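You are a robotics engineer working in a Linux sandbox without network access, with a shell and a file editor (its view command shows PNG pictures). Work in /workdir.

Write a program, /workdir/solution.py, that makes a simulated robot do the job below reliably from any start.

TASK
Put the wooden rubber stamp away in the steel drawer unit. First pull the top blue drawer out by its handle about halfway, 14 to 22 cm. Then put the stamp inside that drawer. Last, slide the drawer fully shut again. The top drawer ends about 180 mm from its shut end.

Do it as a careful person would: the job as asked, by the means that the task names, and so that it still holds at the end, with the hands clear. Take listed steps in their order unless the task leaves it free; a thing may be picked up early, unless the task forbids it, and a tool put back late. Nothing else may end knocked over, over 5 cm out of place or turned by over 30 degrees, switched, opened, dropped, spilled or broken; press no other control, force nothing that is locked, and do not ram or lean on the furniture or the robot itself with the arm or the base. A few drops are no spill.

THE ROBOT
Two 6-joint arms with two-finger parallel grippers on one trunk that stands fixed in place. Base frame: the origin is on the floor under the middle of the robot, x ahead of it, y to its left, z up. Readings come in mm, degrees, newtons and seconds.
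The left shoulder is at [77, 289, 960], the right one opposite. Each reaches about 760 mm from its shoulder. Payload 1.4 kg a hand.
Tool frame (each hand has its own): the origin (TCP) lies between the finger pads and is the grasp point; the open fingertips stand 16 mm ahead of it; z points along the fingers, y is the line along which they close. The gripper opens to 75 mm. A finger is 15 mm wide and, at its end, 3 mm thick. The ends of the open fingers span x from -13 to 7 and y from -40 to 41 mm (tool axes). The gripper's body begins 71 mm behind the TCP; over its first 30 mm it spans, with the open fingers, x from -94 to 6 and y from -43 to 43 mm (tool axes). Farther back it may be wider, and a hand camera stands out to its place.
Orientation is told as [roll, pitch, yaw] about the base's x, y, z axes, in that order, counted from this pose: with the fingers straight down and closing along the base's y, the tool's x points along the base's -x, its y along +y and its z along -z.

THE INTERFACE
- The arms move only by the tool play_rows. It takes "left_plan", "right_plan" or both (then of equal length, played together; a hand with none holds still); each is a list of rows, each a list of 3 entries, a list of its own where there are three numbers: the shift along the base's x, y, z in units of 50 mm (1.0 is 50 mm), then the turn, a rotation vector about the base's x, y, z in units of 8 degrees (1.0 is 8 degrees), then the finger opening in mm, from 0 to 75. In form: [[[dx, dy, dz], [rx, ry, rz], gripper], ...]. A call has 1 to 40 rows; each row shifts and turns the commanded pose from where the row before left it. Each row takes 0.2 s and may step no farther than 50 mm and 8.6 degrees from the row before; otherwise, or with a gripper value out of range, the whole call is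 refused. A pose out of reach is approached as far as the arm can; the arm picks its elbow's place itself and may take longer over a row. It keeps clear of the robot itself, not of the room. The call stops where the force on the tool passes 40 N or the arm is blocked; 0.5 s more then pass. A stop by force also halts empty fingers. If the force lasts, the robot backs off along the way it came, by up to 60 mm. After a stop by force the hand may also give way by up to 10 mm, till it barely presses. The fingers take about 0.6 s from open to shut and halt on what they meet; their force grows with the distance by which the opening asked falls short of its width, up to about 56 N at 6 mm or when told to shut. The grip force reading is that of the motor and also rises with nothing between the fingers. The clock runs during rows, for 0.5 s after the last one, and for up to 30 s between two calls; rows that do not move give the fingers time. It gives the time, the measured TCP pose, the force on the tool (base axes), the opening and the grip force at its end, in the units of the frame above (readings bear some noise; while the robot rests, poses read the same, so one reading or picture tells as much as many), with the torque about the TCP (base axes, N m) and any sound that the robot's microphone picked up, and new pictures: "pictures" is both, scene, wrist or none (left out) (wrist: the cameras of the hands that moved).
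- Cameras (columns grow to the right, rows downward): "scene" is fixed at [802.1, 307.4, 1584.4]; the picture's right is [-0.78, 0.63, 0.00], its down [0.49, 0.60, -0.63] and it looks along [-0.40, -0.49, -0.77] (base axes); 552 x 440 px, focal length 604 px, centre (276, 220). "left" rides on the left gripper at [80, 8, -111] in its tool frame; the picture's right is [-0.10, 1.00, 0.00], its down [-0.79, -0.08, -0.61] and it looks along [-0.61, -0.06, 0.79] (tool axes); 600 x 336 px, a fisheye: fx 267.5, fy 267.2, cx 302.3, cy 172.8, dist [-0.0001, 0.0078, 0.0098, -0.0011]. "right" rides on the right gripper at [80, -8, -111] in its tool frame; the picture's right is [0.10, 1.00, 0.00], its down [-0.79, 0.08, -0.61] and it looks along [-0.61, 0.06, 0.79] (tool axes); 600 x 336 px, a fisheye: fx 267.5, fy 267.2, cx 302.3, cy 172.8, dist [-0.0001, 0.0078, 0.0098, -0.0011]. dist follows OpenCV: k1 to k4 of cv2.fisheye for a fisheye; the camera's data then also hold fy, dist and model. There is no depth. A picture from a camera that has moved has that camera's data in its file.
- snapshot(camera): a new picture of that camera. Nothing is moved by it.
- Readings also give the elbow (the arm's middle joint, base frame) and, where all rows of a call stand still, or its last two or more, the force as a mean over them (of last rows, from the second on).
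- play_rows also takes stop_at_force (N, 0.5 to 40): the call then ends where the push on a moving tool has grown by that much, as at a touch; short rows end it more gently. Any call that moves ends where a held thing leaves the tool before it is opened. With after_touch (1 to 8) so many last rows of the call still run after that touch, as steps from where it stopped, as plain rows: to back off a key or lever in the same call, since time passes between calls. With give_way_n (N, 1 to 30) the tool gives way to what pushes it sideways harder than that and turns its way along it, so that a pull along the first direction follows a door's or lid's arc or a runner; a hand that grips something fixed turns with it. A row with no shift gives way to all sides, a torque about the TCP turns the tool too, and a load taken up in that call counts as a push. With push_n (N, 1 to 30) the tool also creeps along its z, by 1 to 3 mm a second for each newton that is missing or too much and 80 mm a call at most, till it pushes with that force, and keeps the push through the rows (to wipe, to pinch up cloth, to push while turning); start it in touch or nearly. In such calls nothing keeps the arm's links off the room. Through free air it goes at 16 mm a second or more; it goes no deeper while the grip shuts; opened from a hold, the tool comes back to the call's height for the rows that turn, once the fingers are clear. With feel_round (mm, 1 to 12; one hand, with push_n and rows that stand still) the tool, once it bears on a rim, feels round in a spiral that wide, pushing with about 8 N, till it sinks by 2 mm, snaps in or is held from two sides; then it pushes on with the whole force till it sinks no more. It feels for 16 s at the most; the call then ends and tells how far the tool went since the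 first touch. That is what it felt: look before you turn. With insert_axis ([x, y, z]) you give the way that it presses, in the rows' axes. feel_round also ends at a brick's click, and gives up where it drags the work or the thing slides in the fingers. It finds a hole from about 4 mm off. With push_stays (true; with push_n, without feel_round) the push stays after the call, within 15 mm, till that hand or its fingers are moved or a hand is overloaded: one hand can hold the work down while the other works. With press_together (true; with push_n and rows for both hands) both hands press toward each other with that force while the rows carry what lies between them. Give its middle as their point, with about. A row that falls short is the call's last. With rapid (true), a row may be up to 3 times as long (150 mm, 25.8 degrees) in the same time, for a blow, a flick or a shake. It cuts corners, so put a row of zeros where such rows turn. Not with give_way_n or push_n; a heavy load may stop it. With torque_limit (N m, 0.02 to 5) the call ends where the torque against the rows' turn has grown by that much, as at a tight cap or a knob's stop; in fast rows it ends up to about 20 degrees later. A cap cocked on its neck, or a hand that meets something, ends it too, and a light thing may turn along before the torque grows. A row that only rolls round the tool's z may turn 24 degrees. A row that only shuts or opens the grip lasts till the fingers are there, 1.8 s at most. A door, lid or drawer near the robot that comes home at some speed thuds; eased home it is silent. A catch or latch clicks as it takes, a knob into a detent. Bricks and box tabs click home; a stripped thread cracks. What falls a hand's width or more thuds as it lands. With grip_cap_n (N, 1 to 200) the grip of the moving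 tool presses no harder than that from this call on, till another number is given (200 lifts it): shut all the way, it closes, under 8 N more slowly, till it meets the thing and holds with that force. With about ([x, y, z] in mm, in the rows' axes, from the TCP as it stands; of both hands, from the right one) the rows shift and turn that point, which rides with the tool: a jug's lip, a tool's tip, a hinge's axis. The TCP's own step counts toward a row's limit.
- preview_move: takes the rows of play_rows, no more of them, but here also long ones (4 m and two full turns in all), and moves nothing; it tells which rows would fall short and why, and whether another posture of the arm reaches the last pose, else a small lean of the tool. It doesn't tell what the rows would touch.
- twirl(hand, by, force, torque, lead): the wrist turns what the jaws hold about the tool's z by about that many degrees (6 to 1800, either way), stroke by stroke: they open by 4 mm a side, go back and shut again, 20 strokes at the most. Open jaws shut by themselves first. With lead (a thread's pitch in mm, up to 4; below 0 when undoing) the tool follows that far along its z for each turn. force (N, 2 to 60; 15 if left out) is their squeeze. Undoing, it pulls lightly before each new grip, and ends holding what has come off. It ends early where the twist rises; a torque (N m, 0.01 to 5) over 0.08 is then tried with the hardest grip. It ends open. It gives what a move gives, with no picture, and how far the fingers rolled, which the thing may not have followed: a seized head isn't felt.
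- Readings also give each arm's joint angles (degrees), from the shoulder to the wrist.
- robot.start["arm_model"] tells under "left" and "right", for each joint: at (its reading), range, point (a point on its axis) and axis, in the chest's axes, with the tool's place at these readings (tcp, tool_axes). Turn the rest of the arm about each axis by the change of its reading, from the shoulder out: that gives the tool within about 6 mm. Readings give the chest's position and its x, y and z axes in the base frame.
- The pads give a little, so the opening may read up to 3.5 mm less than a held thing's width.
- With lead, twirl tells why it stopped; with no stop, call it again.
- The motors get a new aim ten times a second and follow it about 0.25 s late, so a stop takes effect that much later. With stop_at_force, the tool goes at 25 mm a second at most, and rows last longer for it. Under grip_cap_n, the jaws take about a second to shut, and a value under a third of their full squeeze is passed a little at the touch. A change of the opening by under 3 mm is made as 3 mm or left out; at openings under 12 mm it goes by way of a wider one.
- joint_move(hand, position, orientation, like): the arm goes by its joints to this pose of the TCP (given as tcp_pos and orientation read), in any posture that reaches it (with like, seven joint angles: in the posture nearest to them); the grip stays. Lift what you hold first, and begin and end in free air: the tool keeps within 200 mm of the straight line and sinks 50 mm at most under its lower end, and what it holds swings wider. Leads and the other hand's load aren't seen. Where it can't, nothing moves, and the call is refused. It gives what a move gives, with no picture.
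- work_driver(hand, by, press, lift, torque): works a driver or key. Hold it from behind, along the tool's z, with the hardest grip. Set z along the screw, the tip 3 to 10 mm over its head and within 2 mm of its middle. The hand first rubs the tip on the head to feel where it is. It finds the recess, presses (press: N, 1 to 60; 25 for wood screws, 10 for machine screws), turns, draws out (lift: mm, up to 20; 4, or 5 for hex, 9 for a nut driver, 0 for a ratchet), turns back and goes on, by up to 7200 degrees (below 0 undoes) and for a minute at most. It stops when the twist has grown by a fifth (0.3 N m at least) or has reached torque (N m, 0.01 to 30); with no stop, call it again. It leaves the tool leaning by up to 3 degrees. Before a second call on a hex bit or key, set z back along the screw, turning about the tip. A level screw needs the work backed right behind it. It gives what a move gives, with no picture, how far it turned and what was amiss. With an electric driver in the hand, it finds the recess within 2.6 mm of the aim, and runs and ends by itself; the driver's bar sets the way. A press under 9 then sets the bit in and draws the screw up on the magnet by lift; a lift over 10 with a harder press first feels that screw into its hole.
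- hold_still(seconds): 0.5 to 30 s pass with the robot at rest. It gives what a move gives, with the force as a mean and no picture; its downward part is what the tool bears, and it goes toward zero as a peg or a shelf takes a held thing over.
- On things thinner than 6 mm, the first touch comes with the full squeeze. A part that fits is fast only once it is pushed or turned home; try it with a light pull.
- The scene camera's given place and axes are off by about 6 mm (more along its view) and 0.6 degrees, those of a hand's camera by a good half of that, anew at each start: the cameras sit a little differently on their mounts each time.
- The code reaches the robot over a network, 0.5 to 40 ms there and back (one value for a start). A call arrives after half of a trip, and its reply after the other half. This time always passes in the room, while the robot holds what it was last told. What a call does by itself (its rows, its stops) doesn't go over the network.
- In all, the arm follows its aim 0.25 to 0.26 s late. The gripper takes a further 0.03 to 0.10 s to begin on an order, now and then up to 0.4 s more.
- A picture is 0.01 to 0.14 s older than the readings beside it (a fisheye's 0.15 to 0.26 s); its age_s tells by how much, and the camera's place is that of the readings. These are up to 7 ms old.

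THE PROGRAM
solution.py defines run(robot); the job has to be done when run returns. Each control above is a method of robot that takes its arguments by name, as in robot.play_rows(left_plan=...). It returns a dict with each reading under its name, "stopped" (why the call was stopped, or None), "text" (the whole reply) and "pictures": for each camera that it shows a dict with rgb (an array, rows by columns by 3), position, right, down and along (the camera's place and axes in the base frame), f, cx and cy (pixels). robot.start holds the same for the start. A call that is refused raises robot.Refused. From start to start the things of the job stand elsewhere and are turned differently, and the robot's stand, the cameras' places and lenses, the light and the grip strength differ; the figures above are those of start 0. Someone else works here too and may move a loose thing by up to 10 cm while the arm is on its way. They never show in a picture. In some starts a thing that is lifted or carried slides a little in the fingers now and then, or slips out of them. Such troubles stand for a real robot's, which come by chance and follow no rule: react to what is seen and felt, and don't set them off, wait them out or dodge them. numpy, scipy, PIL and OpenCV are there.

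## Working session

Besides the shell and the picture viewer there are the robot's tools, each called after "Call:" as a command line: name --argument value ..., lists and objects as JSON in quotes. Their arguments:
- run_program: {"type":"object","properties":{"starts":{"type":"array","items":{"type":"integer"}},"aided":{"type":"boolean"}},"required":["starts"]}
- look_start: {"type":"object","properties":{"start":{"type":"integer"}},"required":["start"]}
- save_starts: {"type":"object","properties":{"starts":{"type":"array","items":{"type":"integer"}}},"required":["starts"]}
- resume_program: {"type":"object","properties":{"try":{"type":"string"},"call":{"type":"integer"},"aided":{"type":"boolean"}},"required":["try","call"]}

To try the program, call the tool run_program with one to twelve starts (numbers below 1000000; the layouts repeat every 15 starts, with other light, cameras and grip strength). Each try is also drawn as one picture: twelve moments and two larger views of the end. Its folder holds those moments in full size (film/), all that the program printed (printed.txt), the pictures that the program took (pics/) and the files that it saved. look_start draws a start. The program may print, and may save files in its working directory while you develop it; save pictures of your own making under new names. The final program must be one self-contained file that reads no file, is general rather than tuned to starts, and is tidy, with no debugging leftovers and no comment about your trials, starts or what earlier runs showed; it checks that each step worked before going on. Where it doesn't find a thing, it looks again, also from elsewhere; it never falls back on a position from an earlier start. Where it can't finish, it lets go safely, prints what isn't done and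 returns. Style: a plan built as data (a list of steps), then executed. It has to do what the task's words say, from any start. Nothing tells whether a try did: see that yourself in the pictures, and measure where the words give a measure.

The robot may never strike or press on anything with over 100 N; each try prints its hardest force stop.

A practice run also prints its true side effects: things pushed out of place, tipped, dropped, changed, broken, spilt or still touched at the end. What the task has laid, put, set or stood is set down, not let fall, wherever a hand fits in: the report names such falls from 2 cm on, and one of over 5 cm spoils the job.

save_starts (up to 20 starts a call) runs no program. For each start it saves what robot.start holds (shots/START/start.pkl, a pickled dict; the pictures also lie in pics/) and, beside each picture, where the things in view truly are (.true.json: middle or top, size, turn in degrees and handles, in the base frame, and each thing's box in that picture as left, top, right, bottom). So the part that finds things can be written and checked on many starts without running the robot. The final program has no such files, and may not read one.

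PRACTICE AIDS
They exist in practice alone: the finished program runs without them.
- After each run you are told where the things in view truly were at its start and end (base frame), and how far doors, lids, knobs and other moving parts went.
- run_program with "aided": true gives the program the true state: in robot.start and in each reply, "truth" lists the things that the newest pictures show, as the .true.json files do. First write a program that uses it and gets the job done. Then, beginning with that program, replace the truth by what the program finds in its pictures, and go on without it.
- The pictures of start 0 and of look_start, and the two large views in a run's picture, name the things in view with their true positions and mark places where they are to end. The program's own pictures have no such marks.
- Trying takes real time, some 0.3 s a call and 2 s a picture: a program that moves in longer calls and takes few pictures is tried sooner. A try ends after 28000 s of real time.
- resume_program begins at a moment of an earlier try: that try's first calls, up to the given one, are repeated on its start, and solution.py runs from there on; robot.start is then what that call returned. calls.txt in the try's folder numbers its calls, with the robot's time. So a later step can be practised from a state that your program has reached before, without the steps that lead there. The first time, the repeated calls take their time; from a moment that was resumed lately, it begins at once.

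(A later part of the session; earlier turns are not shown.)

```bash
cd /workdir && cat src/h_hand.py src/i_cell.py src/j_plan.py
```

```text
class Hand:
    """One arm: its commanded pose, how far its readings are off, and its moves."""

    def __init__(self, cell, name):
        self.cell, self.name = cell, name
        self.arm = Arm(cell.reading, name)
        self.command = self.read()
        self.width = float(np.clip(cell.reading[name + "_width"], 0, OPEN))
        self.shift, self.twist = np.zeros(3), np.eye(3)
        self.seen_at = None
        self.held, self.trail = None, []
        self.parked = False

    def read(self):
        return tool_pose(self.cell.reading, self.name)

    def gap(self):
        return self.cell.reading[self.name + "_width"]

    def pose(self):
        """Where the tool really is, in the unit's frame."""
        read = self.read()
        return self.cell.unit.inverse() @ Pose(read.p + self.shift, self.twist @ read.R)

    def as_read(self, places, axes):
        """What the readings would be with the tool at these poses of the unit's frame."""
        return self.cell.unit(places) - self.shift, self.twist.T @ self.cell.unit.R @ axes

    def aim(self, pose):
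        return Pose(*self.as_read(pose.p, pose.R))

    def learn(self, view, camera):
        """Takes the readings' error from the camera's pose in the unit's frame, unless it is too large to be true."""
        real = self.cell.unit @ camera @ view.mount.inverse()
        if np.any(np.greater(real.apart(view.tool), (35, 11))):
            return False
        self.shift, self.twist, self.seen_at = real.p - view.tool.p, real.R @ view.tool.R.T, view.tool
        return True

    def angles(self):
        return self.arm.solve(self.command.p, self.command.R)[0]

    def spheres(self, angles, width):
        """The tool's places, and the links and gripper as spheres, as the readings would have them."""
        places, axes, links, link_radii = self.arm.forward(angles)
        parts, part_radii = gripper_spheres(width, self.held)
        gripper = np.einsum("...ij,kj->...ki", axes, parts)
        return places[..., None, :], links, gripper, np.r_[link_radii, part_radii]

    def margins(self, angles, width, boxes, room=15.0, other=True):
        """For sets of joint angles, the tightest clearance as a share of a comfortable one."""
        places, links, gripper, radii = self.spheres(angles, width)
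        read = np.concatenate([links, places + gripper], -2).astype(np.float32)
        real = np.concatenate([links, places + gripper @ self.twist.T], -2) + self.shift
        real = self.cell.unit.inverse()(real).astype(np.float32)
        shares = [self.arm.slack(angles) / 10, ((stand_distance(read) - radii).min(-1) - SELF_GAP) / 12]
        shares += [(box_distance(real, *part) - radii).min(-1) / room for part in boxes]
        if other:
            partner = self.cell.partner(self)
            place, links, gripper, partner_radii = partner.spheres(partner.angles(), partner.width)
            gaps = cdist(read.reshape(-1, 3), np.vstack([links, place + gripper])) - partner_radii
            shares.append(((gaps.min(-1).reshape(read.shape[:-1]) - radii).min(-1) - SELF_GAP) / 20)
        return np.min(shares, 0)

    def pose_margins(self, places, axes, width, boxes, room=15.0):
        """The same for tool poses in the unit's frame, with the other arm taken as out of the way."""
        places, axes = self.as_read(places, axes)
        angles, slack = self.arm.solve(places, axes)
        margins = np.minimum(slack / 10, 0)
        margins[slack > 0] = self.margins(angles[slack > 0], width, boxes, room, other=False)
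        return margins

    def play(self, poses, width=None, rest=0, **options):
        """Plays commanded poses as rows; gives why the call was stopped, or None."""
        self.width = self.width if width is None else float(width)
        self.parked = False
        way = [self.command, *poses]
        way += way[-1:] * rest
        while len(way) > 1:
            legs = list(zip(way[:40], way[1:]))
            rows = [[((end.p - start.p) / 50).tolist(), (np.degrees(turn_between(start.R, end.R)) / 8).tolist(), self.width]
                    for start, end in legs]
            reply = self.cell.reading = self.cell.robot.play_rows(**{self.name + "_plan": rows}, **options)
            if reply["stopped"]:
                self.command = self.read()
                return reply["stopped"]
            short = re.search(r"out of reach.*?row (\d+)(?:.*?short by ([\d.]+) mm and ([\d.]+) degrees)?", reply["text"])
            if short:
                start, end = legs[int(short[1]) - 1]
                missed = np.array(short.groups("inf")[1:], float) / np.maximum(start.apart(end), 1e-3)
                self.command = end.toward(start, min(missed.max(), 1))
                return OUT_OF_REACH
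            way = way[len(legs):]
            self.command = way[0]
        return None

    def line(self, goal, step, **options):
        """A straight move of the commanded pose, at most `step` mm a row, eased at both ends."""
        distance, degrees = self.command.apart(goal)
        return self.play([self.command.toward(goal, share) for share in eased(max(distance / step, degrees / 6))],
                         **options)

    def move(self, pose, step=15, **options):
        """A straight move through free air to a pose of the unit's frame."""
        self.check(self.line(self.aim(pose), step, **options))

    def trace(self, poses, step):
        """A move along poses of the unit's frame, the first of which is where the hand is."""
        way = [self.command] + [self.aim(pose) for pose in poses[1:]]
        run = np.cumsum([0] + [max(np.divide(a.apart(b), (step, 6))) + 1e-6 for a, b in zip(way, way[1:])])
        marks = np.interp(eased(run[-1]) * run[-1], run, np.arange(len(way)))
        legs = np.minimum(marks.astype(int), len(way) - 2)
        return self.play([way[leg].toward(way[leg + 1], mark - leg) for leg, mark in zip(legs, marks)])

    def check(self, stopped):
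        """After a move through free air: fails if the hand was stopped or is far from its command."""
        distance, degrees = self.read().apart(self.command)
        if stopped or distance > 22 or degrees > 6:
            self.command = self.read()
            raise Failure(f"the {self.name} hand didn't get there ({stopped or 'it fell short'})")

    def settle(self, pose, tolerance):
        """Leads the soft joints on until the readings put the tool at a pose of the unit's frame."""
        goal = self.aim(pose)
        for _ in range(4):
            read = self.read()
            distance, degrees = read.apart(goal)
            if distance < tolerance and degrees < 2:
                return
            lead = self.command.p - read.p - 0.2 * (goal.p - read.p) * (distance < 12)
            lead *= min(1, 11 / (np.linalg.norm(lead) + 1e-9))
            self.check(self.line(Pose(goal.p + lead, goal.R), 14))

    def grip(self, width, **options):
        self.play([], width, rest=2, **options)

    def relax(self):
        """Takes the command back to where the tool is, so that the arm bears no load."""
        self.line(self.read(), 10)

    def route(self, goal, boxes, width):
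        """The corners, in joint space, of a short and clear way to the joint angles `goal`."""
        start, random = self.angles(), np.random.default_rng(0)
        ends = self.margins(np.array([start, goal]), width, boxes, TRANSIT_ROOM) - 0.05
        best = start + np.array([[0], [0.2], [0.8], [1]]) * (goal - start)
        shares = np.linspace(0, 1, 14)[:, None]
        for scatter in (0, 5, 12, 25, 40, 15, 8, 4, 2):
            noise = np.radians(scatter) * random.normal(size=(130 if scatter else 1, 4, 6))
            noise[:, 2] = random.choice((0, 0.7), (len(noise), 1)) * noise[:, 1] + 0.7 * noise[:, 2]
            noise[0] = noise[:, 0] = noise[:, 3] = 0
            corners = best + noise * random.choice((0, 1, 1), noise.shape)
            legs = np.diff(corners, axis=1)
            ways = (corners[:, :3, None] + shares * legs[:, :, None]).reshape(len(corners), -1, 6)
            needed = np.minimum(ends[0] + 3 * np.linalg.norm(ways - start, axis=-1),
                                ends[1] + 3 * np.linalg.norm(ways - goal, axis=-1))
            lack = np.maximum(np.minimum(needed, 1) - self.margins(ways, width, boxes, TRANSIT_ROOM), 0)
            index = (lack.max(1) + lack.mean(1) + 0.12 * np.linalg.norm(legs, axis=-1).sum(1)).argmin()
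            best = corners[index]
            if not scatter and not lack.any():
                break
        if lack[index].max() > 0.5:
            raise Failure(f"no clear way for the {self.name} hand")
        return best

    def travel(self, goal, width):
        """Goes round everything to a pose given as the readings would have it; slowly where room is short."""
        angles, slack = self.arm.solve(goal.p, goal.R)
        if slack < 0:
            raise Failure(f"the {self.name} hand can't reach its goal")
        boxes, narrow = self.cell.obstacles(), min(width, self.width)
        corners = self.route(angles, boxes, narrow)
        dense = np.vstack([np.linspace(a, b, 30, endpoint=False) for a, b in zip(corners, corners[1:])] + [angles])
        places, axes = self.arm.forward(dense)[:2]
        turns = Rotation.from_matrix(axes[1:] @ axes[:-1].transpose(0, 2, 1)).magnitude()
        rows = np.max([np.linalg.norm(np.diff(places, axis=0), axis=1) / 32, np.degrees(turns) / 7,
                       np.degrees(np.abs(np.diff(dense, axis=0))).max(1) / 8], 0)
        care = np.clip(3 - 1.4 * self.margins(dense[1:], narrow, boxes, TRANSIT_ROOM), 1, 2.5)
        run = np.r_[0, np.cumsum(rows * care + 1e-6)]
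        way = np.stack([np.interp(eased(run[-1]) * run[-1], run, joint) for joint in dense.T], -1)
        self.check(self.play([Pose(*pose) for pose in zip(*self.arm.forward(way)[:2])], narrow))
        if width > narrow + 3:
            self.grip(width)

    def park(self):
        """Goes up and out to its own side."""
        if not self.parked:
            options = np.radians([(np.sign(self.arm.base[1]) * heading, shoulder, elbow, 70, 0, 0) for heading in
                                  (30, 45, 15, 60) for shoulder, elbow in ((0, 95), (-15, 95), (-20, 85))])
            margins = self.margins(options, self.width, self.cell.obstacles(), 40.0)
            self.travel(Pose(*self.arm.forward(options[np.minimum(margins, 1).argmax()])[:2]), self.width)
            self.parked = True


# ---------------------------------------------------------------- what is known of the workplace

class Cell:
    """The robot, its hands and all that has been seen so far."""

    def __init__(self, robot):
        self.robot, self.reading = robot, robot.start
        self.unit = None
        self.opening = 0.0
        self.scene_camera = None
        self.stamp = None
        self.clutter, self.floor = Clutter(), DrawerFloor()
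        self.hands = [Hand(self, name) for name in HANDS]
        self.lenses = {name: View(robot.start, name) for name in HANDS}
        self.worker = None

    def partner(self, hand):
        return self.hands[1 - self.hands.index(hand)]

    def employ(self, hand):
        """Clears the way for one hand."""
        self.partner(hand).park()
        self.worker = hand

    def view(self, camera):
        return View({**self.reading, "pictures": self.robot.snapshot(camera=camera)["pictures"]}, camera)

    def furniture(self, opening):
        """The unit with its open drawer, and the room beside it, where other furniture may stand."""
        beside = [box((SLAB_BACK, -80), sides, (0, 800)) for sides in ((-900, -330), (330, 900))]
        return unit_boxes(opening) + beside + (well_walls(opening) + [well_floor(opening)] if opening > 30 else [])

    def obstacles(self, stamp=True):
        handle = box((FRONT_U + self.opening, BAR_RADIUS + self.opening), (-87, 87), (BAR_Z - 6, BAR_Z + 6))
        boxes = self.furniture(self.opening) + self.clutter.boxes() + [handle]
        if stamp and self.stamp is not None and not self.stamp.in_drawer:
            corners = self.stamp.pose(STAMP_POINTS)
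            boxes.append((corners.min(0), corners.max(0)))
        return boxes

    def look(self, hand, slide=0.0):
        """Takes a picture with a hand and corrects its pose by the unit's edges.

        Gives the view, the camera's pose in the unit's frame, and whether the edges were found.
        With `slide`, the drawer may be about that far from where it is believed, and is measured.
        """
        hand.play([], rest=1)
        view = self.view(hand.name)
        near = hand.seen_at is not None and np.all(np.less(hand.seen_at.apart(view.tool), (130, 25)))
        guess, fit = hand.pose() @ view.mount, UnitFit(view)
        shift, degrees, tries = (4, 1.5, 3) if near else (8, 3, 6)
        match = fit.solve(guess, self.opening, shift, degrees, slide, tries)
        if slide and not match.measures_opening():
            match = fit.solve(guess, fit.scan(match.camera), shift, degrees, 8.0, tries)
        if not (match.measures_opening() if slide else match.places_camera()) or not hand.learn(view, match.camera):
            return view, guess, False
        self.clutter.add(view, match.camera)
        self.opening = match.opening if slide else self.opening
        return view, match.camera, True

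    def look_for_stamp(self):
        """Looks with the fixed camera; gives the sighting, or None."""
        view = self.view("scene")
        sighting = find_stamp(view, self.scene_camera, self.opening)
        return sighting if sighting and sighting.share_seen > 0.8 and sighting.overlap > 0.68 else None


# ---------------------------------------------------------------- choosing hands and poses

def grid(*values):
    """Every combination of the values, as one array for each."""
    return [column.ravel().astype(float) for column in np.meshgrid(*values, indexing="ij")]


def turns_about(axis, degrees):
    return turn(np.radians(degrees)[..., None] * axis)


def handle_axes(flip, lean, sway):
    """Fingers from above that close across the bar: leaning out from the front and swaying along the bar."""
    return turns_about(EY, lean) @ turns_about(EZ, -90 * flip) @ TOOL_DOWN @ turns_about(EY, sway)


def at_bar(axes, flip, along, opening, out=0.0, back=0.0):
    """The tool's places with the bar between the pads, or `out` mm behind them, or `back` mm ahead of them."""
    bar = np.stack(np.broadcast_arrays(opening, along, BAR_Z), -1)
    return bar + (flip * out)[..., None] * axes[..., 1] + (3 - back) * axes[..., 2]


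HandleGrip = collections.namedtuple("HandleGrip", "hand flip lean sway along reach")


def grip_pose(grip, opening, out=0.0, back=0.0, lean=None):
    flip, lean, sway = np.array([grip.flip, grip.lean if lean is None else lean, grip.sway])
    axes = handle_axes(flip, lean, sway)
    return Pose(at_bar(axes, flip, grip.along, opening, out, back), axes)


def plan_pull(cell):
    """The hand and grip for the handle, and how far out that grip can pull."""
    flip, lean, sway, along = grid((1, -1), range(6, 49, 3), range(-30, 31, 10), (-35, 0, 35))
    axes, things = handle_axes(flip, lean, sway), cell.clutter.boxes()
    cost = 0.004 * np.abs(lean - 27) + 0.003 * np.abs(sway) + 0.001 * np.abs(along)
    choices = []
    for hand in cell.hands:
        def margins(opening, back, width, room=15.0):
            return hand.pose_margins(at_bar(axes, flip, along, opening, back=back), axes, width,
                                     cell.furniture(opening) + things, room)

        least = np.min([margins(cell.opening, back, AROUND_BAR) for back in (0, 35, 70)], 0)
        for reach in np.append(np.arange(PULL - 90, PULL, 15), PULL):
            least = np.min([least, margins(reach + 15, 0, 12), margins(reach, 50, AROUND_BAR)], 0)
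            worth = np.minimum(least, 1.4) - cost - (reach < PULL) * (0.45 + 0.002 * (PULL - reach))
            best = worth.argmax()
            choices.append((worth[best], least[best],
                            HandleGrip(hand, flip[best], lean[best], sway[best], along[best], reach)))
    _, margin, grip = max(choices, key=lambda choice: choice[0])
    if margin < 0.1:
        raise Failure("neither hand reaches the handle")
    return grip


def plan_hook(cell, grip):
    """Near the robot's stand: how to go on, more upright, with one finger behind the bar. None if no further."""
    flip, lean, sway = grid([grip.flip], np.arange(-2, grip.lean + 1, 1.0), grip.sway + np.array((-10, 0, 10, 20)))
    axes = handle_axes(flip, lean, sway)
    for reach in np.arange(PULL, cell.opening + 4, -4):
        places = at_bar(axes, flip, grip.along, reach, out=HOOKED)
        margins = np.minimum(grip.hand.pose_margins(places, axes, AROUND_BAR, cell.furniture(reach), 12.0),
                             grip.hand.pose_margins(places + 3 * EX, axes, AROUND_BAR, []))
        best = (np.minimum(margins, 1.2) - 0.004 * np.abs(sway - grip.sway)).argmax()
        if margins[best] > 0.3:
            return grip._replace(lean=lean[best], sway=sway[best], reach=reach)
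    return None


def push_lean(first_lean, travelled):
    """A hand that has to begin upright leans out as the drawer makes room."""
    return np.clip(first_lean + travelled / 3.6, first_lean, np.maximum(first_lean, 22))


def plan_push(cell):
    """The hand and pose that push on the handle with shut fingers."""
    flip, lean, sway, along = grid((1, -1), range(-8, 33, 2), range(-30, 31, 10), (-35, 0, 35))
    cost = 0.008 * np.abs(lean - 22) + 0.004 * np.abs(sway) + 0.001 * np.abs(along)
    things, choices = cell.clutter.boxes(), []
    stations = [(cell.opening, PUSHING + 4, back) for back in (0, 30, 60)]
    stations += [(opening, PUSHING, 0) for opening in np.linspace(cell.opening, 0, 5)] + [(0, PUSHING + 25, 60)]
    for hand in cell.hands:
        least = np.inf
        for opening, out, back in stations:
            axes = handle_axes(flip, push_lean(lean, cell.opening - opening), sway)
            least = np.minimum(least, hand.pose_margins(at_bar(axes, flip, along, opening, out, back), axes, SHUT,
                                                        cell.furniture(opening) + things))
        worth = np.minimum(least, 1.3) - cost + 0.15 * (hand is cell.worker)
        best = worth.argmax()
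        choices.append((worth[best], least[best], HandleGrip(hand, flip[best], lean[best], sway[best], along[best], 0)))
    _, margin, grip = max(choices, key=lambda choice: choice[0])
    if margin < -0.3:
        raise Failure("neither hand reaches the open drawer's handle")
    return grip


def plan_set_down(cell, hand, held, level, yaws=np.arange(0, 360, 15)):
    """The best tool pose, and its worth, for setting the stamp down in the drawer.

    `held` is the stamp's pose in the tool frame, and `level` are tool axes with which it would rest.
    """
    far, near = SLAB_FRONT + 45, WELL_FRONT + cell.opening - 42
    yaw, u, v = grid(yaws, np.linspace(far, max(near, far), 5), np.arange(-140, 141, 10))
    axes = turns_about(EZ, yaw) @ level
    corners = (Pose(axes=level) @ held)(STAMP_POINTS)
    middle = np.append((corners.min(0) + corners.max(0))[:2] / 2, corners[:, 2].min())
    spots = np.stack([u, v, 0 * u + FLOOR_Z], -1)
    places = spots - turns_about(EZ, yaw) @ middle
    boxes = unit_boxes(cell.opening) + well_walls(cell.opening) + cell.clutter.boxes()
    footprint = (Pose(axes=level) @ held)(STAMP_FOOTPRINT) @ turns_about(EZ, -yaw) + places[:, None]
    crowding = cell.floor.crowding(footprint - cell.opening * EX).max(1)
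    walls = np.min([u - SLAB_FRONT, WELL_FRONT + cell.opening - u, WELL_HALF - np.abs(v)], 0)
    least = np.minimum((walls - np.linalg.norm((corners - middle)[:, :2], axis=1).max()) / 10, 1.4)
    for rise in (0, 50, 110, 170, TOP_Z + CARRY_ABOVE - FLOOR_Z):
        alive = least > -0.2
        least[alive] = np.minimum(least[alive], hand.pose_margins(places[alive] + rise * EZ, axes[alive], OFF_KNOB, boxes))
    roll = hand.arm.solve(*hand.as_read(places, axes))[0][:, 5]
    cost = np.minimum(4 * crowding, 1.0) + 0.001 * np.abs(u - (far + near) / 2) + 0.05 * np.abs(roll)
    worth = least - cost - (least < 0.3)
    best = worth.argmax()
    return Pose(places[best], axes[best]), worth[best], least[best]


def plan_carry(cell, hand, goal):
    """Tool poses on a clear way to `goal` that keeps the stamp level, and over the unit or its drawer."""
    start, shares = hand.pose(), np.linspace(0, 1, 30)[:, None]
    swing = goal.R @ start.R.T
    yaw = np.arctan2(swing[1, 0] - swing[0, 1], swing[0, 0] + swing[1, 1])
    tilts = turn(shares * turn_between(turn(yaw * EZ) @ start.R, goal.R))
    boxes = unit_boxes(cell.opening) + cell.clutter.boxes(cautious=True)
    ways = []
    for way_round, bend, rise, lateness in itertools.product((0, 1), (0, -1, 1), (0, 150), (1, 2.5, 0.5)):
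        bulge = (goal.p - start.p) * (bend, -bend, 0) / 2 + rise * EZ
        places = start.p + shares * (goal.p - start.p) + 2 * shares * (1 - shares) * bulge
        axes = tilts @ turn(shares ** lateness * (yaw - way_round * np.sign(yaw) * 2 * np.pi) * EZ) @ start.R
        margin = hand.pose_margins(places, axes, hand.gap(), boxes)[2:-2].min()
        overhang = np.max((np.abs(places[:, 1]) - WELL_HALF + 40) * (places[:, 0] > SLAB_FRONT - 30), initial=0)
        cost = 0.1 * way_round + 0.05 * abs(bend) + 0.003 * rise + 0.02 * (lateness != 1) + 0.01 * overhang
        ways.append((min(margin, 1.2) - cost, margin, places, axes))
    _, margin, places, axes = max(ways, key=lambda way: way[0])
    if margin < -0.2:
        raise Failure("no clear way from the stamp to the drawer")
    return [Pose(*pose) for pose in zip(places, axes)]


def pick_pose(sighting, axes):
    """The tool's pose for taking the stamp by its knob; at a lying stamp the fingertips stay off the surface."""
    place = sighting.pose.p - axes @ KNOB_IN_TOOL
    if sighting.rest != "standing":
        place = sighting.pose.p - axes @ (KNOB_IN_TOOL[0], 0, 3)
    return Pose(place, axes)


def pick_way(sighting, pose):
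    """The poses from which the hand looks at the stamp and goes down to it."""
    if not sighting.in_drawer:
        return [pose.shifted(-back * pose.R[:, 2]) for back in (HOVER, 36, 0)]
    return [pose.shifted(rise * EZ) for rise in (TOP_Z + 50 - pose.p[2], 120, HOVER, 0)]


def pick_width(sighting):
    return OFF_KNOB if sighting.in_drawer else ROUND_KNOB


def plan_pick(cell, sighting):
    """The hand and tool axes that can take the stamp and set it down in the drawer."""
    standing = sighting.rest == "standing"
    shank = sighting.pose.R[:, 2]
    yaws = np.arange(0, 360, 15.0) if standing else \
        np.degrees(np.arctan2(shank[1], shank[0])) + np.array([0, 180, -20, 160, 20, 200])
    boxes = unit_boxes(cell.opening)[1:3] + well_walls(cell.opening) + cell.clutter.boxes(cautious=True)
    options = []
    for hand, sway, lean in itertools.product(cell.hands, range(-40, 41, 10), (0, -8, 8, -16, 16)):
        axes = turns_about(EZ, yaws) @ TOOL_DOWN @ turn_deg(EY, sway) @ turn_deg(EX, lean)
        ways = [pick_way(sighting, pick_pose(sighting, one)) for one in axes]
        places = np.array([[pose.p for pose in way + [way[-1].shifted(CARRY_ABOVE * EZ)]] for way in ways])
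        least = hand.pose_margins(places, np.repeat(axes[:, None], places.shape[1], 1), pick_width(sighting),
                                  boxes, 15.0 if standing else 11.0).min(1)
        roll = hand.arm.solve(*hand.as_read(places[:, -1], axes))[0][:, 5]
        cost = 0.006 * abs(sway) + 0.012 * abs(lean) + 0.06 * np.abs(roll) + 0.1 * (hand is not cell.worker)
        worth = np.minimum(least, 1.5) - cost
        for best in np.argsort(-worth)[:1 if standing else 2]:
            options.append((worth[best], least[best], hand, axes[best]))
    chosen = (-np.inf, None, None)
    for worth, least, hand, axes in sorted(options, key=lambda option: -option[0])[:30]:
        if least < 0.15 or min(worth, 1.2) + 0.2 * worth <= chosen[0]:
            continue
        held = pick_pose(sighting, axes).inverse() @ sighting.pose
        _, place_worth, place_margin = plan_set_down(cell, hand, held, axes, np.arange(0, 360, 30))
        total = min(worth, place_worth) + 0.2 * worth
        if place_margin > 0.15 and total > chosen[0]:
            chosen = (total, hand, axes)
    if chosen[1] is None:
        raise Failure("neither hand can take the stamp to the drawer")
    return chosen[1:]


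def plan_view(cell, targets, avoid=()):
    """The hand and the pose above the unit whose camera sees the points `targets` best."""
    middle = np.mean(targets, 0)
    yaw, tilt, back, height = grid(np.arange(0, 360, 20), (0, -15), (0, 50, 100, 150), (840, 880, 930))
    axes = turns_about(EZ, yaw) @ TOOL_DOWN @ turns_about(EY, tilt)
    places = middle * (1, 1, 0) + back[:, None] * axes[:, :, 0] * (1, 1, 0) + height[:, None] * EZ
    choices = []
    for hand in cell.hands:
        view = cell.lenses[hand.name]
        cameras = places + axes @ view.mount.p
        pixels = view.project((targets - cameras[:, None]) @ (axes @ view.mount.R))
        shown = view.shows(pixels)
        shown &= ~behind_platform(cell.unit(cameras)[:, None], (targets - cameras[:, None]) @ cell.unit.R.T)
        for part in unit_boxes(cell.opening)[1:3]:
            shown &= ray_box(cameras[:, None], targets - cameras[:, None], *part)[0] > 1
        margins = hand.pose_margins(places, axes, hand.width, cell.obstacles(), TRANSIT_ROOM)
        effort = np.linalg.norm(hand.arm.solve(*hand.as_read(places, axes))[0] - hand.angles(), axis=1)
        worth = shown.mean(1) + 0.2 * (hand is cell.worker) - 0.08 * effort - 0.0005 * height - 3 * np.maximum(1 - margins, 0)
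        for earlier in avoid:
            worth -= np.linalg.norm(cameras - earlier, axis=1) < 90
        best = worth.argmax()
        choices.append((worth[best], margins[best], hand, Pose(places[best], axes[best])))
    _, margin, hand, pose = max(choices, key=lambda choice: choice[0])
    if margin < 0.5:
        raise Failure("no place to look from")
    return hand, pose
```

```bash
cd /workdir && cat src/k_job.py z_dev.py
```

```text
# ---------------------------------------------------------------- looking

def survey(cell):
    """Finds the unit and what stands on it; where it isn't seen, the hands look from other places."""
    for yaw, tilt in ((None, None), (0, 20), (35, 15), (-35, 15)):
        if yaw is not None:
            for hand in cell.hands:
                hand.line(Pose((*hand.command.p[:2], 1070), hand.command.R), 25)
                axes = turn_deg(EZ, yaw) @ turn_deg(EY, -tilt) @ TOOL_DOWN
                hand.line(Pose((330, 0.75 * hand.arm.base[1], 1070), axes), 25, rest=1)
        views = [cell.view(camera) for camera in ("scene",) + HANDS]
        found = find_unit(views)
        if found:
            break
    else:
        raise Failure("the drawer unit isn't seen")
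    cell.unit, sightings = found
    cameras = {view.name: camera for view, camera, _ in sightings}
    cell.scene_camera = cameras.get("scene", cell.unit.inverse() @ views[0].camera)
    cell.clutter.add(views[0], cell.scene_camera)
    for hand, view in zip(cell.hands, views[1:]):
        if hand.name in cameras:
            hand.learn(view, cameras[hand.name])
            cell.clutter.add(view, cameras[hand.name])
    cell.stamp = find_stamp(views[0], cell.scene_camera, cell.opening)


def drawer_floor(cell):
    """Points on the part of the drawer's floor that is out."""
    us = np.linspace(SLAB_FRONT + 30, max(WELL_FRONT + cell.opening - 20, SLAB_FRONT + 40), 3)
    return plane_grid(us, np.linspace(-165, 165, 7)).reshape(-1, 3) + FLOOR_Z * EZ


def unit_top(back):
    """Points on the unit's top, from its front edge to `back`."""
    return plane_grid(np.linspace(back, SLAB_FRONT, 4), np.linspace(-200, 200, 5)).reshape(-1, 3) + TOP_Z * EZ


def look_over(cell, targets, avoid=(), slide=0.0):
    """Takes a hand to where it sees the points `targets`, and looks."""
    hand, pose = plan_view(cell, targets, avoid)
    cell.employ(hand)
    hand.travel(hand.aim(pose), hand.width)
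    return cell.look(hand, slide)


def locate_stamp(cell, in_drawer=False):
    """Finds the stamp with the fixed camera, or else with a hand from one place after another."""
    cell.stamp, places = cell.look_for_stamp(), []
    regions = [unit_top(-330), drawer_floor(cell), unit_top(-450), drawer_floor(cell), unit_top(-250)]
    for targets in ([drawer_floor(cell)] if in_drawer else []) + regions:
        if cell.stamp:
            return
        view, camera, _ = look_over(cell, targets, places)
        places.append(camera.p)
        cell.stamp = find_stamp(view, camera, cell.opening)
    if not cell.stamp:
        raise Failure("the stamp isn't seen on the unit or in its drawer")


# ---------------------------------------------------------------- the drawer

def approach_handle(cell, grip, width, out=0.0):
    """Brings the fingers down to the handle in stages, with a look before each."""
    hand = grip.hand
    cell.employ(hand)
    high = grip_pose(grip, cell.opening, out, back=125)
    roomy = hand.pose_margins(high.p[None], high.R[None], width, cell.obstacles(), 20.0)[0] > 0.8
    hand.travel(hand.aim(grip_pose(grip, cell.opening, out, back=125 if roomy else 70)), width)
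    seen = False
    for back in (70, 35)[not roomy:] + (0,):
        seen |= cell.look(hand, slide=3.0 * (cell.opening > 0))[2]
        if back == 0 and not seen:
            raise Failure("the handle isn't seen")
        hand.settle(grip_pose(grip, cell.opening, out, back), 2.5 if back == 0 else 5.0)


def draw_drawer(cell, hand, target, offset, lean=0.0):
    """Leads the hand along the runners; the handle is `offset` mm behind the TCP while the arm bears no load."""
    outward, axes = cell.unit.R[:, 0], turn_deg(cell.unit.R[:, 1], lean) @ hand.command.R
    for _ in range(4):
        missing = target - cell.opening
        if abs(missing) < 4:
            break
        before = cell.opening
        stopped = hand.line(Pose(hand.command.p + missing * outward, axes), 14)
        cell.opening = max(0.0, hand.pose().p[0] - offset - STRETCH * np.sign(missing))
        if stopped == OUT_OF_REACH:
            break
        if stopped or (abs(missing) > 35 and abs(cell.opening - before) < 5):
            raise Failure(f"the drawer doesn't move ({stopped or 'the hand stays behind'})")
    hand.relax()


def open_drawer(cell):
    grip = plan_pull(cell)
    hand = grip.hand
    approach_handle(cell, grip, AROUND_BAR)
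    hand.grip(SHUT)
    if abs(hand.gap() - 2 * BAR_RADIUS) > 4:
        raise Failure("the fingers missed the handle")
    offset = hand.pose().p[0] - cell.opening
    draw_drawer(cell, hand, grip.reach, offset)
    if abs(hand.gap() - 2 * BAR_RADIUS) > 4:
        raise Failure("the handle slipped from the fingers")
    hand.grip(AROUND_BAR)
    hook = plan_hook(cell, grip) if grip.reach < PULL else None
    if hook:
        cell.look(hand, slide=4.0)
        hand.move(grip_pose(hook, cell.opening, out=HOOKED), 5)
        draw_drawer(cell, hand, hook.reach, HOOKED, -WRIST_YIELD)
    back_off(cell, hand)


def drawer_is_half_out(cell):
    """Measures the opening from above, and notes what lies in the drawer."""
    places = []
    for _ in range(3):
        view, camera, found = look_over(cell, drawer_floor(cell), places, slide=10.0 + 30.0 * len(places))
        places.append(camera.p)
        if found:
            cell.floor.add(view, camera, cell.opening)
            return PULL_RANGE[0] < cell.opening < PULL_RANGE[1]
    return False


def shut_drawer(cell):
    """Pushes on the handle with shut fingers, and eases the drawer home till the hand stalls."""
    push, first = plan_push(cell), cell.opening
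    hand, inward = push.hand, -cell.unit.R[:, 0]
    approach_handle(cell, push, SHUT, out=PUSHING + 4)
    way = [grip_pose(push, opening, PUSHING, lean=push_lean(push.lean, first - opening))
           for opening in np.linspace(first + 8, min(first, 10), 12)]
    stopped = hand.trace(way, 13)
    for _ in range(9):
        before = hand.pose().p[0]
        cell.opening = float(np.clip(before - PUSHED_AT, 0, first))
        near = cell.opening < 22
        stopped = stopped or hand.line(hand.command.shifted(inward * (8 if near else cell.opening - 14)), 0.7 if near else 6)
        if stopped or (before - hand.pose().p[0] < 2.5 and hand.read().apart(hand.command)[0] > 15):
            break
    hand.line(hand.read().shifted(-14 * inward), 8)
    back_off(cell, hand)


def drawer_is_shut(cell):
    front = np.array([(0, v, z) for v in (-150, 0, 150) for z in (BAR_Z, TOP_Z)], float)
    found, places = cell.look(cell.worker, slide=8.0)[2], []
    while not found and len(places) < 2:
        _, camera, found = look_over(cell, front + 20 * EX, places, slide=30.0)
        places.append(camera.p)
    return found and cell.opening < 5


# ---------------------------------------------------------------- the stamp

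def reach_stamp(cell):
    """Brings a hand round the knob, with a look before each stage; None if the stamp is no longer there."""
    hand, axes = plan_pick(cell, cell.stamp)
    cell.employ(hand)
    stages = pick_way(cell.stamp, pick_pose(cell.stamp, axes))
    hand.travel(hand.aim(stages[0]), pick_width(cell.stamp))
    for stage in range(1, len(stages)):
        view, camera, _ = cell.look(hand)
        expected, cell.stamp = cell.stamp, find_stamp(view, camera, cell.opening)
        if not cell.stamp or cell.stamp.rest != expected.rest or cell.stamp.pose.apart(expected.pose)[0] > 18:
            return None
        hand.settle(pick_way(cell.stamp, pick_pose(cell.stamp, axes))[stage], 4.0)
    view, camera, _ = cell.look(hand)
    pose, overlap = follow_stamp(view, camera, cell.stamp.pose)
    if overlap < 0.6 or pose.apart(cell.stamp.pose)[0] > 14:
        cell.stamp = None
        return None
    cell.stamp = cell.stamp._replace(pose=pose)
    hand.settle(pick_pose(cell.stamp, axes), 2.5)
    return hand


def take_stamp(cell):
    """Grips the stamp by its knob; gives the hand that holds it."""
    cell.stamp = None
    for _ in range(5):
        if not cell.stamp:
            locate_stamp(cell)
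        hand = reach_stamp(cell)
        if hand:
            hand.grip(SHUT)
            if holds_knob(hand):
                hand.held, hand.trail = hand.pose().inverse() @ cell.stamp.pose, []
                return hand
            cell.stamp = None
        back_off(cell, cell.worker)
    raise Failure("the stamp couldn't be gripped")


def holds_knob(hand):
    return 2 * KNOB_RADIUS - 9 < hand.gap() < 2 * KNOB_RADIUS + 4


def watch_stamp(cell, hand):
    """Corrects the hand's pose, and notes how the stamp sits in the fingers now."""
    view, camera, _ = cell.look(hand)
    if hand.gap() < 8:
        raise Failure("the stamp slipped from the fingers")
    tool = hand.pose()
    sights = (tool @ hand.held)(STAMP_POINTS) - camera.p
    if all(ray_box(camera.p, sights, *wall)[0].min() > 1 for wall in well_walls(cell.opening)):
        pose, overlap = follow_stamp(view, camera, tool @ hand.held)
        if overlap > 0.65:
            hand.held = tool.inverse() @ pose


def stamp_bottom(hand):
    return (hand.pose() @ hand.held)(STAMP_POINTS)[:, 2].min()


def lower_onto(hand, support_z):
    """Lowers the held stamp till it bears on a level surface, and takes the load off the arm."""
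    def height():
        return stamp_bottom(hand) - support_z

    stopped = height() > 12 and hand.line(hand.command.shifted((8 - height()) * EZ), 10)
    first_lag = hand.read().p[2] - hand.command.p[2]
    for _ in range(7):
        if stopped or height() < -12 or (hand.read().p[2] - hand.command.p[2] > max(first_lag, 1) + 3 and height() < 10):
            break
        stopped = hand.line(hand.command.shifted(-4 * EZ), 3)
    hand.relax()
    hand.held = None


def stow_stamp(cell):
    hand = take_stamp(cell)
    level = hand.pose().R
    lift = TOP_Z + CARRY_ABOVE - cell.stamp.pose(STAMP_POINTS)[:, 2].min()
    cell.stamp = None
    hand.settle(hand.pose().shifted((lift + 4) * EZ), 7.0)
    watch_stamp(cell, hand)
    goal, _, margin = plan_set_down(cell, hand, hand.held, level)
    if margin < 0:
        raise Failure("no room for the hand in the drawer")
    hand.trail = plan_carry(cell, hand, goal.shifted((TOP_Z + CARRY_ABOVE + 4 - FLOOR_Z) * EZ))
    hand.check(hand.trace(hand.trail, 18))
    for rise in (150, 80, 25):
        watch_stamp(cell, hand)
        hand.settle(goal.shifted(rise * EZ), 5.0)
    lower_onto(hand, FLOOR_Z)
    back_off(cell, hand)


def stamp_is_in_drawer(cell):
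    view, camera, _ = cell.look(cell.worker)
    cell.stamp = find_stamp(view, camera, cell.opening)
    if not cell.stamp:
        locate_stamp(cell, in_drawer=cell.worker.pose().p[0] > SLAB_FRONT)
    return cell.stamp.in_drawer


# ---------------------------------------------------------------- letting go

def back_off(cell, hand):
    """Opens the fingers and draws them clear of the handle or the stamp."""
    pose = hand.pose()
    if pose.p[0] > cell.opening + FRONT_U:
        ahead = (np.array([cell.opening, pose.p[1], BAR_Z]) - pose.p) @ pose.R[:, 2]
        width, way, length = AROUND_BAR, -pose.R[:, 2], 50 - ahead
    elif pose.p[0] > SLAB_FRONT:
        width, way, length = OFF_KNOB, EZ, TOP_Z + 60 - pose.p[2]
    else:
        width, way, length = ROUND_KNOB, EZ, TOP_Z + 115 - pose.p[2]
    if length > 10:
        if hand.width < width and hand.gap() > 5:
            hand.grip(width)
        hand.line(hand.read().shifted(cell.unit.R @ way * length), 16)


def let_go(cell):
    """Draws the hand clear. A held stamp is set down first: in the drawer if it is inside, else where it was taken."""
    hand = cell.worker
    if hand is None:
        return
    hand.relax()
    if hand.held is not None and hand.gap() > 8:
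        if hand.trail and stamp_bottom(hand) > PANEL_TOP - 30:
            nearest = np.argmin([hand.pose().apart(pose)[0] for pose in hand.trail])
            hand.trace([hand.pose()] + hand.trail[nearest::-1], 15)
        lower_onto(hand, TOP_Z if hand.pose().p[0] < SLAB_FRONT else FLOOR_Z)
    hand.held = None
    back_off(cell, hand)


def clear_hands(cell):
    for hand in cell.hands:
        hand.park()


def hands_are_clear(cell):
    return all(hand.parked for hand in cell.hands)


# ---------------------------------------------------------------- the plan

Step = collections.namedtuple("Step", "goal act check tries needs_last")

PLAN = [
    Step("find the drawer unit", survey, lambda cell: cell.unit is not None, tries=1, needs_last=False),
    Step("pull the top drawer half out", open_drawer, drawer_is_half_out, tries=4, needs_last=False),
    Step("put the stamp in the drawer", stow_stamp, stamp_is_in_drawer, tries=6, needs_last=True),
    Step("slide the drawer shut", shut_drawer, drawer_is_shut, tries=3, needs_last=False),
    Step("take the hands clear", clear_hands, hands_are_clear, tries=2, needs_last=False),
]


def attempt(cell, goal, action):
    """Gives what the action gives; after a failure it lets go and gives None."""
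    for act in (action, let_go):
        try:
            return act(cell)
        except (Failure, cell.robot.Refused) as trouble:
            print(f"{goal}: {trouble}")
    return None


def run(robot):
    """Works through the plan. A step is repeated till its check passes, after the one before if that has come undone."""
    cell, index, tried = Cell(robot), 0, collections.Counter()
    while index < len(PLAN) and tried[index] < PLAN[index].tries:
        step = PLAN[index]
        tried[index] += 1
        attempt(cell, step.goal, step.act)
        if attempt(cell, step.goal, step.check):
            index += 1
        elif step.needs_last and not attempt(cell, step.goal, PLAN[index - 1].check):
            index -= 1
    if index == len(PLAN):
        print("The stamp is in the top drawer, and the drawer is shut.")
    else:
        print("Not done: " + "; ".join(step.goal for step in PLAN[index:]) + ".")


# ======================= development instrumentation (not part of the final program)
import pickle as _pk, time as _tm, traceback as _tb, builtins as _bi
np.set_printoptions(precision=1, suppress=True, linewidth=170)
_LOG, _EV, _F = [], [], open("trace.txt", "w") if False else None
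def _say(*a):
    global _F
    if _F is None: _F = open("trace.txt", "w")
    _bi.print(*a, file=_F, flush=True)
def print(*a):
    _bi.print(*a); _say("PRINT", *a)
class _Spy:
    def __init__(s, robot):
        s._r, s.start, s.Refused = robot, robot.start, robot.Refused
        _LOG.append(("start", {}, robot.start))
    def __getattr__(s, name):
        f = getattr(s._r, name)
        def call(**k):
            r = f(**k); _LOG.append((name, k, r)); return r
        return call
def _true(name):
    for _, _, r in _LOG[::-1][:2]:
        for t in r.get("truth", []):
            if t["name"] == name and "centre" in t: return t
def _trueunit():
    d = [t for t in _LOG[0][2].get("truth", []) if t["name"] == "top drawer" and "axis" in t]
    if not d: return None
    d = d[0]; a = np.round(np.arctan2(d["axis"][1], d["axis"][0]) / (np.pi / 4)) * np.pi / 4
    return floor_pose(d["handles"][0][0], d["handles"][0][1], a)
def _wrap(owner, name, after):
    f = getattr(owner, name) if not isinstance(owner, dict) else owner[name]
    def g(*a, **k):
        t = _tm.process_time(); r = f(*a, **k); after(r, _tm.process_time() - t, *a, **k); return r
    if isinstance(owner, dict): owner[name] = g
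    else: setattr(owner, name, g)
def _play(r, dt, h, poses, *a, **k):
    rd = h.read(); R = h.cell.reading
    U = h.cell.unit.R if h.cell.unit else np.eye(3)
    d = _true("top drawer")
    extra = [l for l in R["text"].split("\n") if l and not l.startswith(("left_", "right_", "chest", "clock")) and "joints allow" not in l]
    _say(len(_LOG) - 1, h.name[0], "t%.1f" % R["clock"], "at", h.pose().p if h.cell.unit else rd.p, "lag", (rd.p - h.command.p) @ U, "%.1fd" % rd.apart(h.command)[1],
         "F", np.array(R[h.name + "_force"]) @ U, "w", R[h.name + "_width"], "op", d and d.get("now"), r or "", extra or "")
_wrap(Hand, "play", _play)
def _solve(r, dt, fit, camera, opening, *a, **k):
    global _last; _last = r
_wrap(UnitFit, "solve", _solve)
def _look(r, dt, c, h, slide=0.0):
    d = _true("top drawer")
    _EV.append(("look", len(_LOG) - 1, h.name, r[1].p, r[1].R, c.opening, r[2]))
    _say("  LOOK", len(_LOG) - 1, r[2], "n%.0f s%.2f m%.2f" % (_last.score(), _last.share(), _last.share(_last.moves)), "op %.1f" % c.opening, "true", d and d.get("now"), "shift", h.shift @ c.unit.R,
         "twist", np.degrees(Rotation.from_matrix(h.twist).as_rotvec()) @ c.unit.R, "%.1fs" % dt)
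_wrap(Cell, "look", _look)
def _truestamp():
    t, U = _true("rubber stamp"), _trueunit()
    return t and U and U.inverse()(t["centre"])
def _mid(p):
    c = p(STAMP_POINTS); return (c.min(0) + c.max(0)) / 2
def _fs(r, dt, view, *a):
    _EV.append(("stamp", len(_LOG) - 1, view.name, r and (r.pose.p, r.pose.R)))
    _say("  STAMP", view.name, r and (_mid(r.pose), r.rest, r.in_drawer, round(float(r.overlap), 2), round(r.share_seen, 2)), "true", _truestamp(), "%.1fs" % dt)
_wrap(globals(), "find_stamp", _fs)
def _fo(r, dt, view, camera, guess):
    tool = camera @ view.mount.inverse(); held = tool.inverse() @ r[0]
    _EV.append(("stamp", len(_LOG) - 1, view.name, (r[0].p, r[0].R)))
    _say("  FOLLOW", _mid(r[0]), "ov %.2f" % r[1], "in tool", held.p, "tilt %.1f" % np.degrees(np.arccos(r[0].R[2, 2])), "true", _truestamp(), "%.1fs" % dt)
_wrap(globals(), "follow_stamp", _fo)
def _short(r):
    if isinstance(r, Hand): return r.name
    if isinstance(r, Pose): return (r.p, "z", r.R[:, 2].round(2).tolist(), "x", r.R[:, 0].round(2).tolist())
    if isinstance(r, np.ndarray) and r.shape == (3, 3): return ("z", r[:, 2].round(2).tolist(), "x", r[:, 0].round(2).tolist())
    if isinstance(r, tuple): return [_short(x) for x in r]
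    if isinstance(r, list): return len(r)
    return round(float(r), 2) if isinstance(r, (float, np.floating, np.integer)) else r
for _n in [n for n in list(globals()) if n.startswith("plan_")]:
    _wrap(globals(), _n, lambda r, dt, *a, _n=_n, **k: None if _n == "plan_set_down" and len(a) > 4 else _say("  " + _n, _short(r), "%.1fs" % dt))
_wrap(Hand, "route", lambda r, dt, *a, **k: _say("  route %.1fs" % dt))
def _fu(r, dt, *a):
    U = _trueunit()
    _say("  UNIT", r and (r[0].p, [(v.name, round(w, 2)) for v, _, w in r[1]]), "err", r and U and np.array(r[0].apart(U)), "%.1fs" % dt)
_wrap(globals(), "find_unit", _fu)
_run = run
def run(robot):
    try:
        _run(_Spy(robot))
    except Exception:
        print(_tb.format_exc()[-900:])
    _pk.dump((_LOG, _EV), open("log.pkl", "wb"))
```

```bash
cd /workdir && cat q9.py lk.py sim.py sm.sh ed.py q3.py; ls runs | tail -30; ls runs/011_start28
```

```text
from lk import *
import sys,time
ims=[]
for a in sys.argv[1:]:
  run,ks=a.split(':');L,E=getlog(run)
  for k in map(int,ks.split(',')):
    v=view_at(L,k);e=[e for e in E if e[0]=='look' and e[1]==k][0];cam=Pose(e[3],e[4])
    t=time.time();s=find_stamp(v,cam,e[5]);print(run,k,s and (s.pose(STAMP_MIDDLE),s[1:]),'%.1fs'%(time.time()-t))
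    w=wood_share(v)*v.usable;n,lab,st,ce=cv2.connectedComponentsWithStats(cv2.dilate((w>.5).astype(np.uint8),np.ones((7,7))));j=1+st[1:,4].argmax();x,y=ce[j];r=int(max(st[j,2:4])*.8)
    x0,y0=int(x-r),int(y-r);z=300/(2*r);M=np.array([[z,0,-(x0-.5)*z-.5],[0,z,-(y0-.5)*z-.5]])
    for src in (np.clip(v.rgb[:,:,::-1]*1.1,0,255).astype(np.uint8),np.dstack([w*255]*3).astype(np.uint8)):
        im=cv2.warpAffine(src,M,(300,300),flags=cv2.INTER_CUBIC)
        if s:
            for part in (KNOB,NECK,BLOCK,LABEL): cv2.polylines(im,[cv2.convexHull(((v.pixels(cam,s.pose(part))-(x0,y0)+.5)*z).astype(np.int32))],True,(0,255,0) if part is not LABEL else (255,0,255),1)
        ims.append(im)
cv2.imwrite('t.png',mont(ims,4))
from dbg import *
import sys
def getlog(run): return pickle.load(open(f'runs/{run}/log.pkl','rb'))
def view_at(L,k):
    j=k
    while L[j][0]=='snapshot': j-=1
    return View({**L[j][2],'pictures':L[k][2]['pictures']},L[k][1]['camera'])
def show(run,ks,wood=False):
    L,E=getlog(run);ims=[]
    for k in ks:
        v=view_at(L,k);e=[e for e in E if e[0]=='look' and e[1]==k]
        if e:
            e=e[0];cam=Pose(e[3],e[4]);im=draw(v,cam,e[5],f'{run} {k}')
            for s in E:
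                if s[0]=='stamp' and s[1]==k and s[3] is not None:
                    for part in (KNOB,NECK,BLOCK,LABEL):
                        cv2.polylines(im,[cv2.convexHull(v.pixels(cam,Pose(*s[3])(part)).astype(np.int32))],True,(0,255,0),1)
        else: im=np.clip(v.rgb[:,:,::-1],0,255).astype(np.uint8)
        ims.append(im)
        if wood: ims.append(cv2.cvtColor((wood_share(v)*255).astype(np.uint8),cv2.COLOR_GRAY2BGR))
    return ims
if __name__=='__main__':
    ims=[]
    for a in sys.argv[1:]:
        run,ks=a.split(':');w=ks.endswith('w');ims+=show(run,map(int,ks.rstrip('w').split(',')),w)
    cv2.imwrite('t.png',mont(ims,2 if len(ims)<=8 else 3))
from off import *
import sys
class Sim:
    class Refused(Exception): pass
    def __init__(s,cell,stamp):
        s.c=cell;s.start=cell.reading;s.cmd={h:tool_pose(s.start,h) for h in HANDS};s.w={h:75. for h in HANDS};s.op=0.;s.stamp=stamp;s.held=None;s.bar=None
        s.t=0;s.calls=0;s.worst={};s.phase='';s.maxop=0;s.boxes=cell.clutter.boxes();s.log=[]
    def note(s,k,v,info):
        k=(s.phase,k)
        if k not in s.worst or v<s.worst[k][0]: s.worst[k]=(v,info)
    def play_rows(s,**k):
        h=[x for x in HANDS if x+'_plan' in k][0];H=s.c.hands[HANDS.index(h)];U=s.c.unit;s.calls+=1;s.t+=.5
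        for sh,ro,w in k[h+'_plan']:
            assert np.linalg.norm(sh)<=1 and np.linalg.norm(ro)*8<=8.6,(sh,ro)
            p=s.cmd[h]=Pose(s.cmd[h].p+50*np.array(sh),turn(np.radians(8*np.array(ro)))@s.cmd[h].R);s.t+=.2
            t=U.inverse()@p;bar=t.inverse()((s.op,t.p[1],BAR_Z));near=abs(bar[2])<22 and abs(t.p[1])<90
            if w==0 and s.w[h]>0 and s.bar is None and s.held is None:
                if near and abs(bar[1])<s.w[h]/2: s.bar=h
                elif np.linalg.norm(s.stamp.pose.p-t.p)<12: s.held=(h,t.inverse()@s.stamp.pose)
            if w>0 and s.bar==h: s.bar=None
            if w>0 and s.held and s.held[0]==h:
                s.held=None;s.stamp=s.stamp._replace(in_drawer=s.stamp.pose.p[2]<700)
            s.w[h]=w
            if s.bar==h: s.w[h]=11.5;s.op=max(0,t.p[0]-4)
            elif near and w==34 and abs(bar[1])<40 and t.p[0]>s.op: s.op=max(s.op,t.p[0]-16)
            elif near and w==0 and abs(bar[1])<40:
                s.op=max(0,min(s.op,t.p[0]-4))
                if t.p[0]<4: t=t.shifted((4-t.p[0])*EX)
            if s.held and s.held[0]==h:
                s.w[h]=28;q=t@s.held[1];lo=q(STAMP_POINTS)[:,2].min()
                if lo<FLOOR_Z: t=t.shifted((FLOOR_Z-lo)*EZ);q=t@s.held[1]
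                s.stamp=s.stamp._replace(pose=q)
            s.maxop=max(s.maxop,s.op);s.at=getattr(s,'at',dict(s.cmd));s.at[h]=p=U@t
            q,sl=H.arm.solve(p.p,p.R);s.note('joint',float(sl),h)
            pl,li,gr,ra=H.spheres(q,s.w[h]);P=np.concatenate([li,pl+gr]);real=U.inverse()(P)
            s.note('stand',(stand_distance(P)-ra).min(),h)
            O=s.c.partner(H);a,b,c_,d=O.spheres(O.angles(),O.width);s.note('other',((cdist(P,np.vstack([b,a+c_]))-d).min(1)-ra).min(),h)
            n=len(ra)-(3 if H.held is not None else 0)
            for nm,bx in (('unit',unit_boxes(s.op)+well_walls(s.op)),('things',s.boxes)):
                D=np.array([box_distance(real[:n],*b)-ra[:n] for b in bx]);i=np.unravel_index(D.argmin(),D.shape);s.note(nm,D.min(),(int(i[0]),int(i[1]),t.p.round().tolist()))
        r=dict(s.start);r['stopped']=None;r['text']=''
        for g in HANDS:
            p=s.at[g];r[g+'_tcp_pos']=p.p;r[g+'_orientation']=Rotation.from_matrix(p.R@TOOL_DOWN).as_euler('xyz',degrees=True);r[g+'_width']=s.w[g]
        s.log.append((s.phase,h,round(s.t,1),t.p.round().tolist()))
        return r
def floor_add(f,*a):
    P=plane_grid(f.us,f.vs);f.seen[:]=True
    for v in (44,-42,-129): f.marks[np.abs(np.hypot(P[...,0]+140,P[...,1]-v)-28)<8]=.65
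    f.marks[(P[...,0]<-215)&(P[...,1]<40)&(P[...,1]>-150)]=.5
def simulate(i,move=(0,0),rest='standing',yaw=None,verbose=False,inside=None):
    c,T=cell_for(i);st=c.stamp
    R=st.pose.R if yaw is None else turn_deg(EZ,yaw)@dict(RESTS)[rest]
    p=st.pose.p+(*move,0);p[2]=TOP_Z-(STAMP_POINTS@R.T)[:,2].min()
    st=st._replace(pose=Pose(p,R),rest=rest);c.stamp=st
    for h in c.hands: h.shift=np.zeros(3);h.twist=np.eye(3)
    S=Sim(c,st);c.robot=S
    def look(hand,slide=0.):
        if slide: c.opening=S.op
        return None,hand.pose()@c.lenses[hand.name].mount,True
    c.look=look;c.look_for_stamp=lambda:S.stamp;dev.find_stamp=lambda *a:S.stamp;dev.follow_stamp=lambda v,cam,g:(g,.9);DrawerFloor.add=floor_add
    ok=True;t0=time.time()
    for st_,ph in zip(dev.PLAN[1:],('open','stow','shut','park')):
        S.phase=ph
        if inside is not None and ph=='stow':
            p=np.array([*inside,FLOOR_Z-(STAMP_POINTS@R.T)[:,2].min()]);S.stamp=st._replace(pose=Pose(p,R),in_drawer=True)
        attempt(c,ph,st_.act)
        if not attempt(c,ph,st_.check): ok=False;break
    bad={k:(round(float(v[0])),v[1]) for k,v in S.worst.items() if v[0]<{'joint':4,'stand':25,'other':30,'unit':11,'things':14}[k[1]]}
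    print(i,np.round(move),rest,yaw,'OK' if ok else 'FAIL '+ph,'op %.0f'%S.maxop,'t %.0f'%S.t,'cpu %.0f'%(time.time()-t0),S.stamp.pose.p.round(),bad,flush=True)
    if verbose:
        for l in S.log:print(l)
    return S
if __name__=='__main__':
    for i in map(int,sys.argv[1:]): simulate(i)
#!/bin/bash
for r in "$@"; do echo "== $r"; grep -E "STAMP|FOLLOW|PRINT|LOOK [0-9]+ False|heard|\[\"|\['" runs/$r/trace.txt | grep -v "plan_" | sed -e 's/array//g' -e 's/np.float64//g' | cut -c1-190; done
def sub(f,a,b):
    f='src/'+[x for x in __import__('os').listdir('src') if x.startswith(f)][0] if len(f)==1 else f
    s=open(f).read(); assert s.count(a)==1,(f,a,s.count(a)); open(f,'w').write(s.replace(a,b))
from lk import *
import sys
ims=[]
for a in sys.argv[1:]:
    run,ks=a.split(':');L,E=getlog(run)
    for k in map(int,ks.split(',')):
        e=[e for e in E if e[0]=='look' and e[1]==k][0];v=view_at(L,k);cam=Pose(e[3],e[4])
        f=DrawerFloor();f.add(v,cam,e[5])
        px=v.pixels(cam,plane_grid(f.us+e[5],f.vs)+FLOOR_Z*EZ)
        im=np.clip(sample(v.rgb,px)[:,:,::-1]*1.5,0,255).astype(np.uint8)
        m=np.dstack([f.marks*255]*3).astype(np.uint8);m[~f.seen]=(60,0,60)
        x=cv2.resize(np.vstack([im,m]),None,fx=2,fy=2,interpolation=cv2.INTER_NEAREST);cv2.putText(x,f'{run} {k}',(5,20),0,.6,(0,255,255),2);ims.append(x)
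cv2.imwrite('t.png',mont(ims,4))
002_start17
003_start6
004_start6
005_start9
006_start9
007_start9
008_start9
009_start0
009_start1
009_start9
010_start10
010_start12
010_start13
010_start2
010_start4
010_start6
011_start17
011_start18
011_start19
011_start20
011_start21
011_start22
011_start23
011_start25
011_start26
011_start27
011_start28
011_start29
calls.txt
film
film.png
log.pkl
pics
printed.txt
solution.py
trace.txt
```

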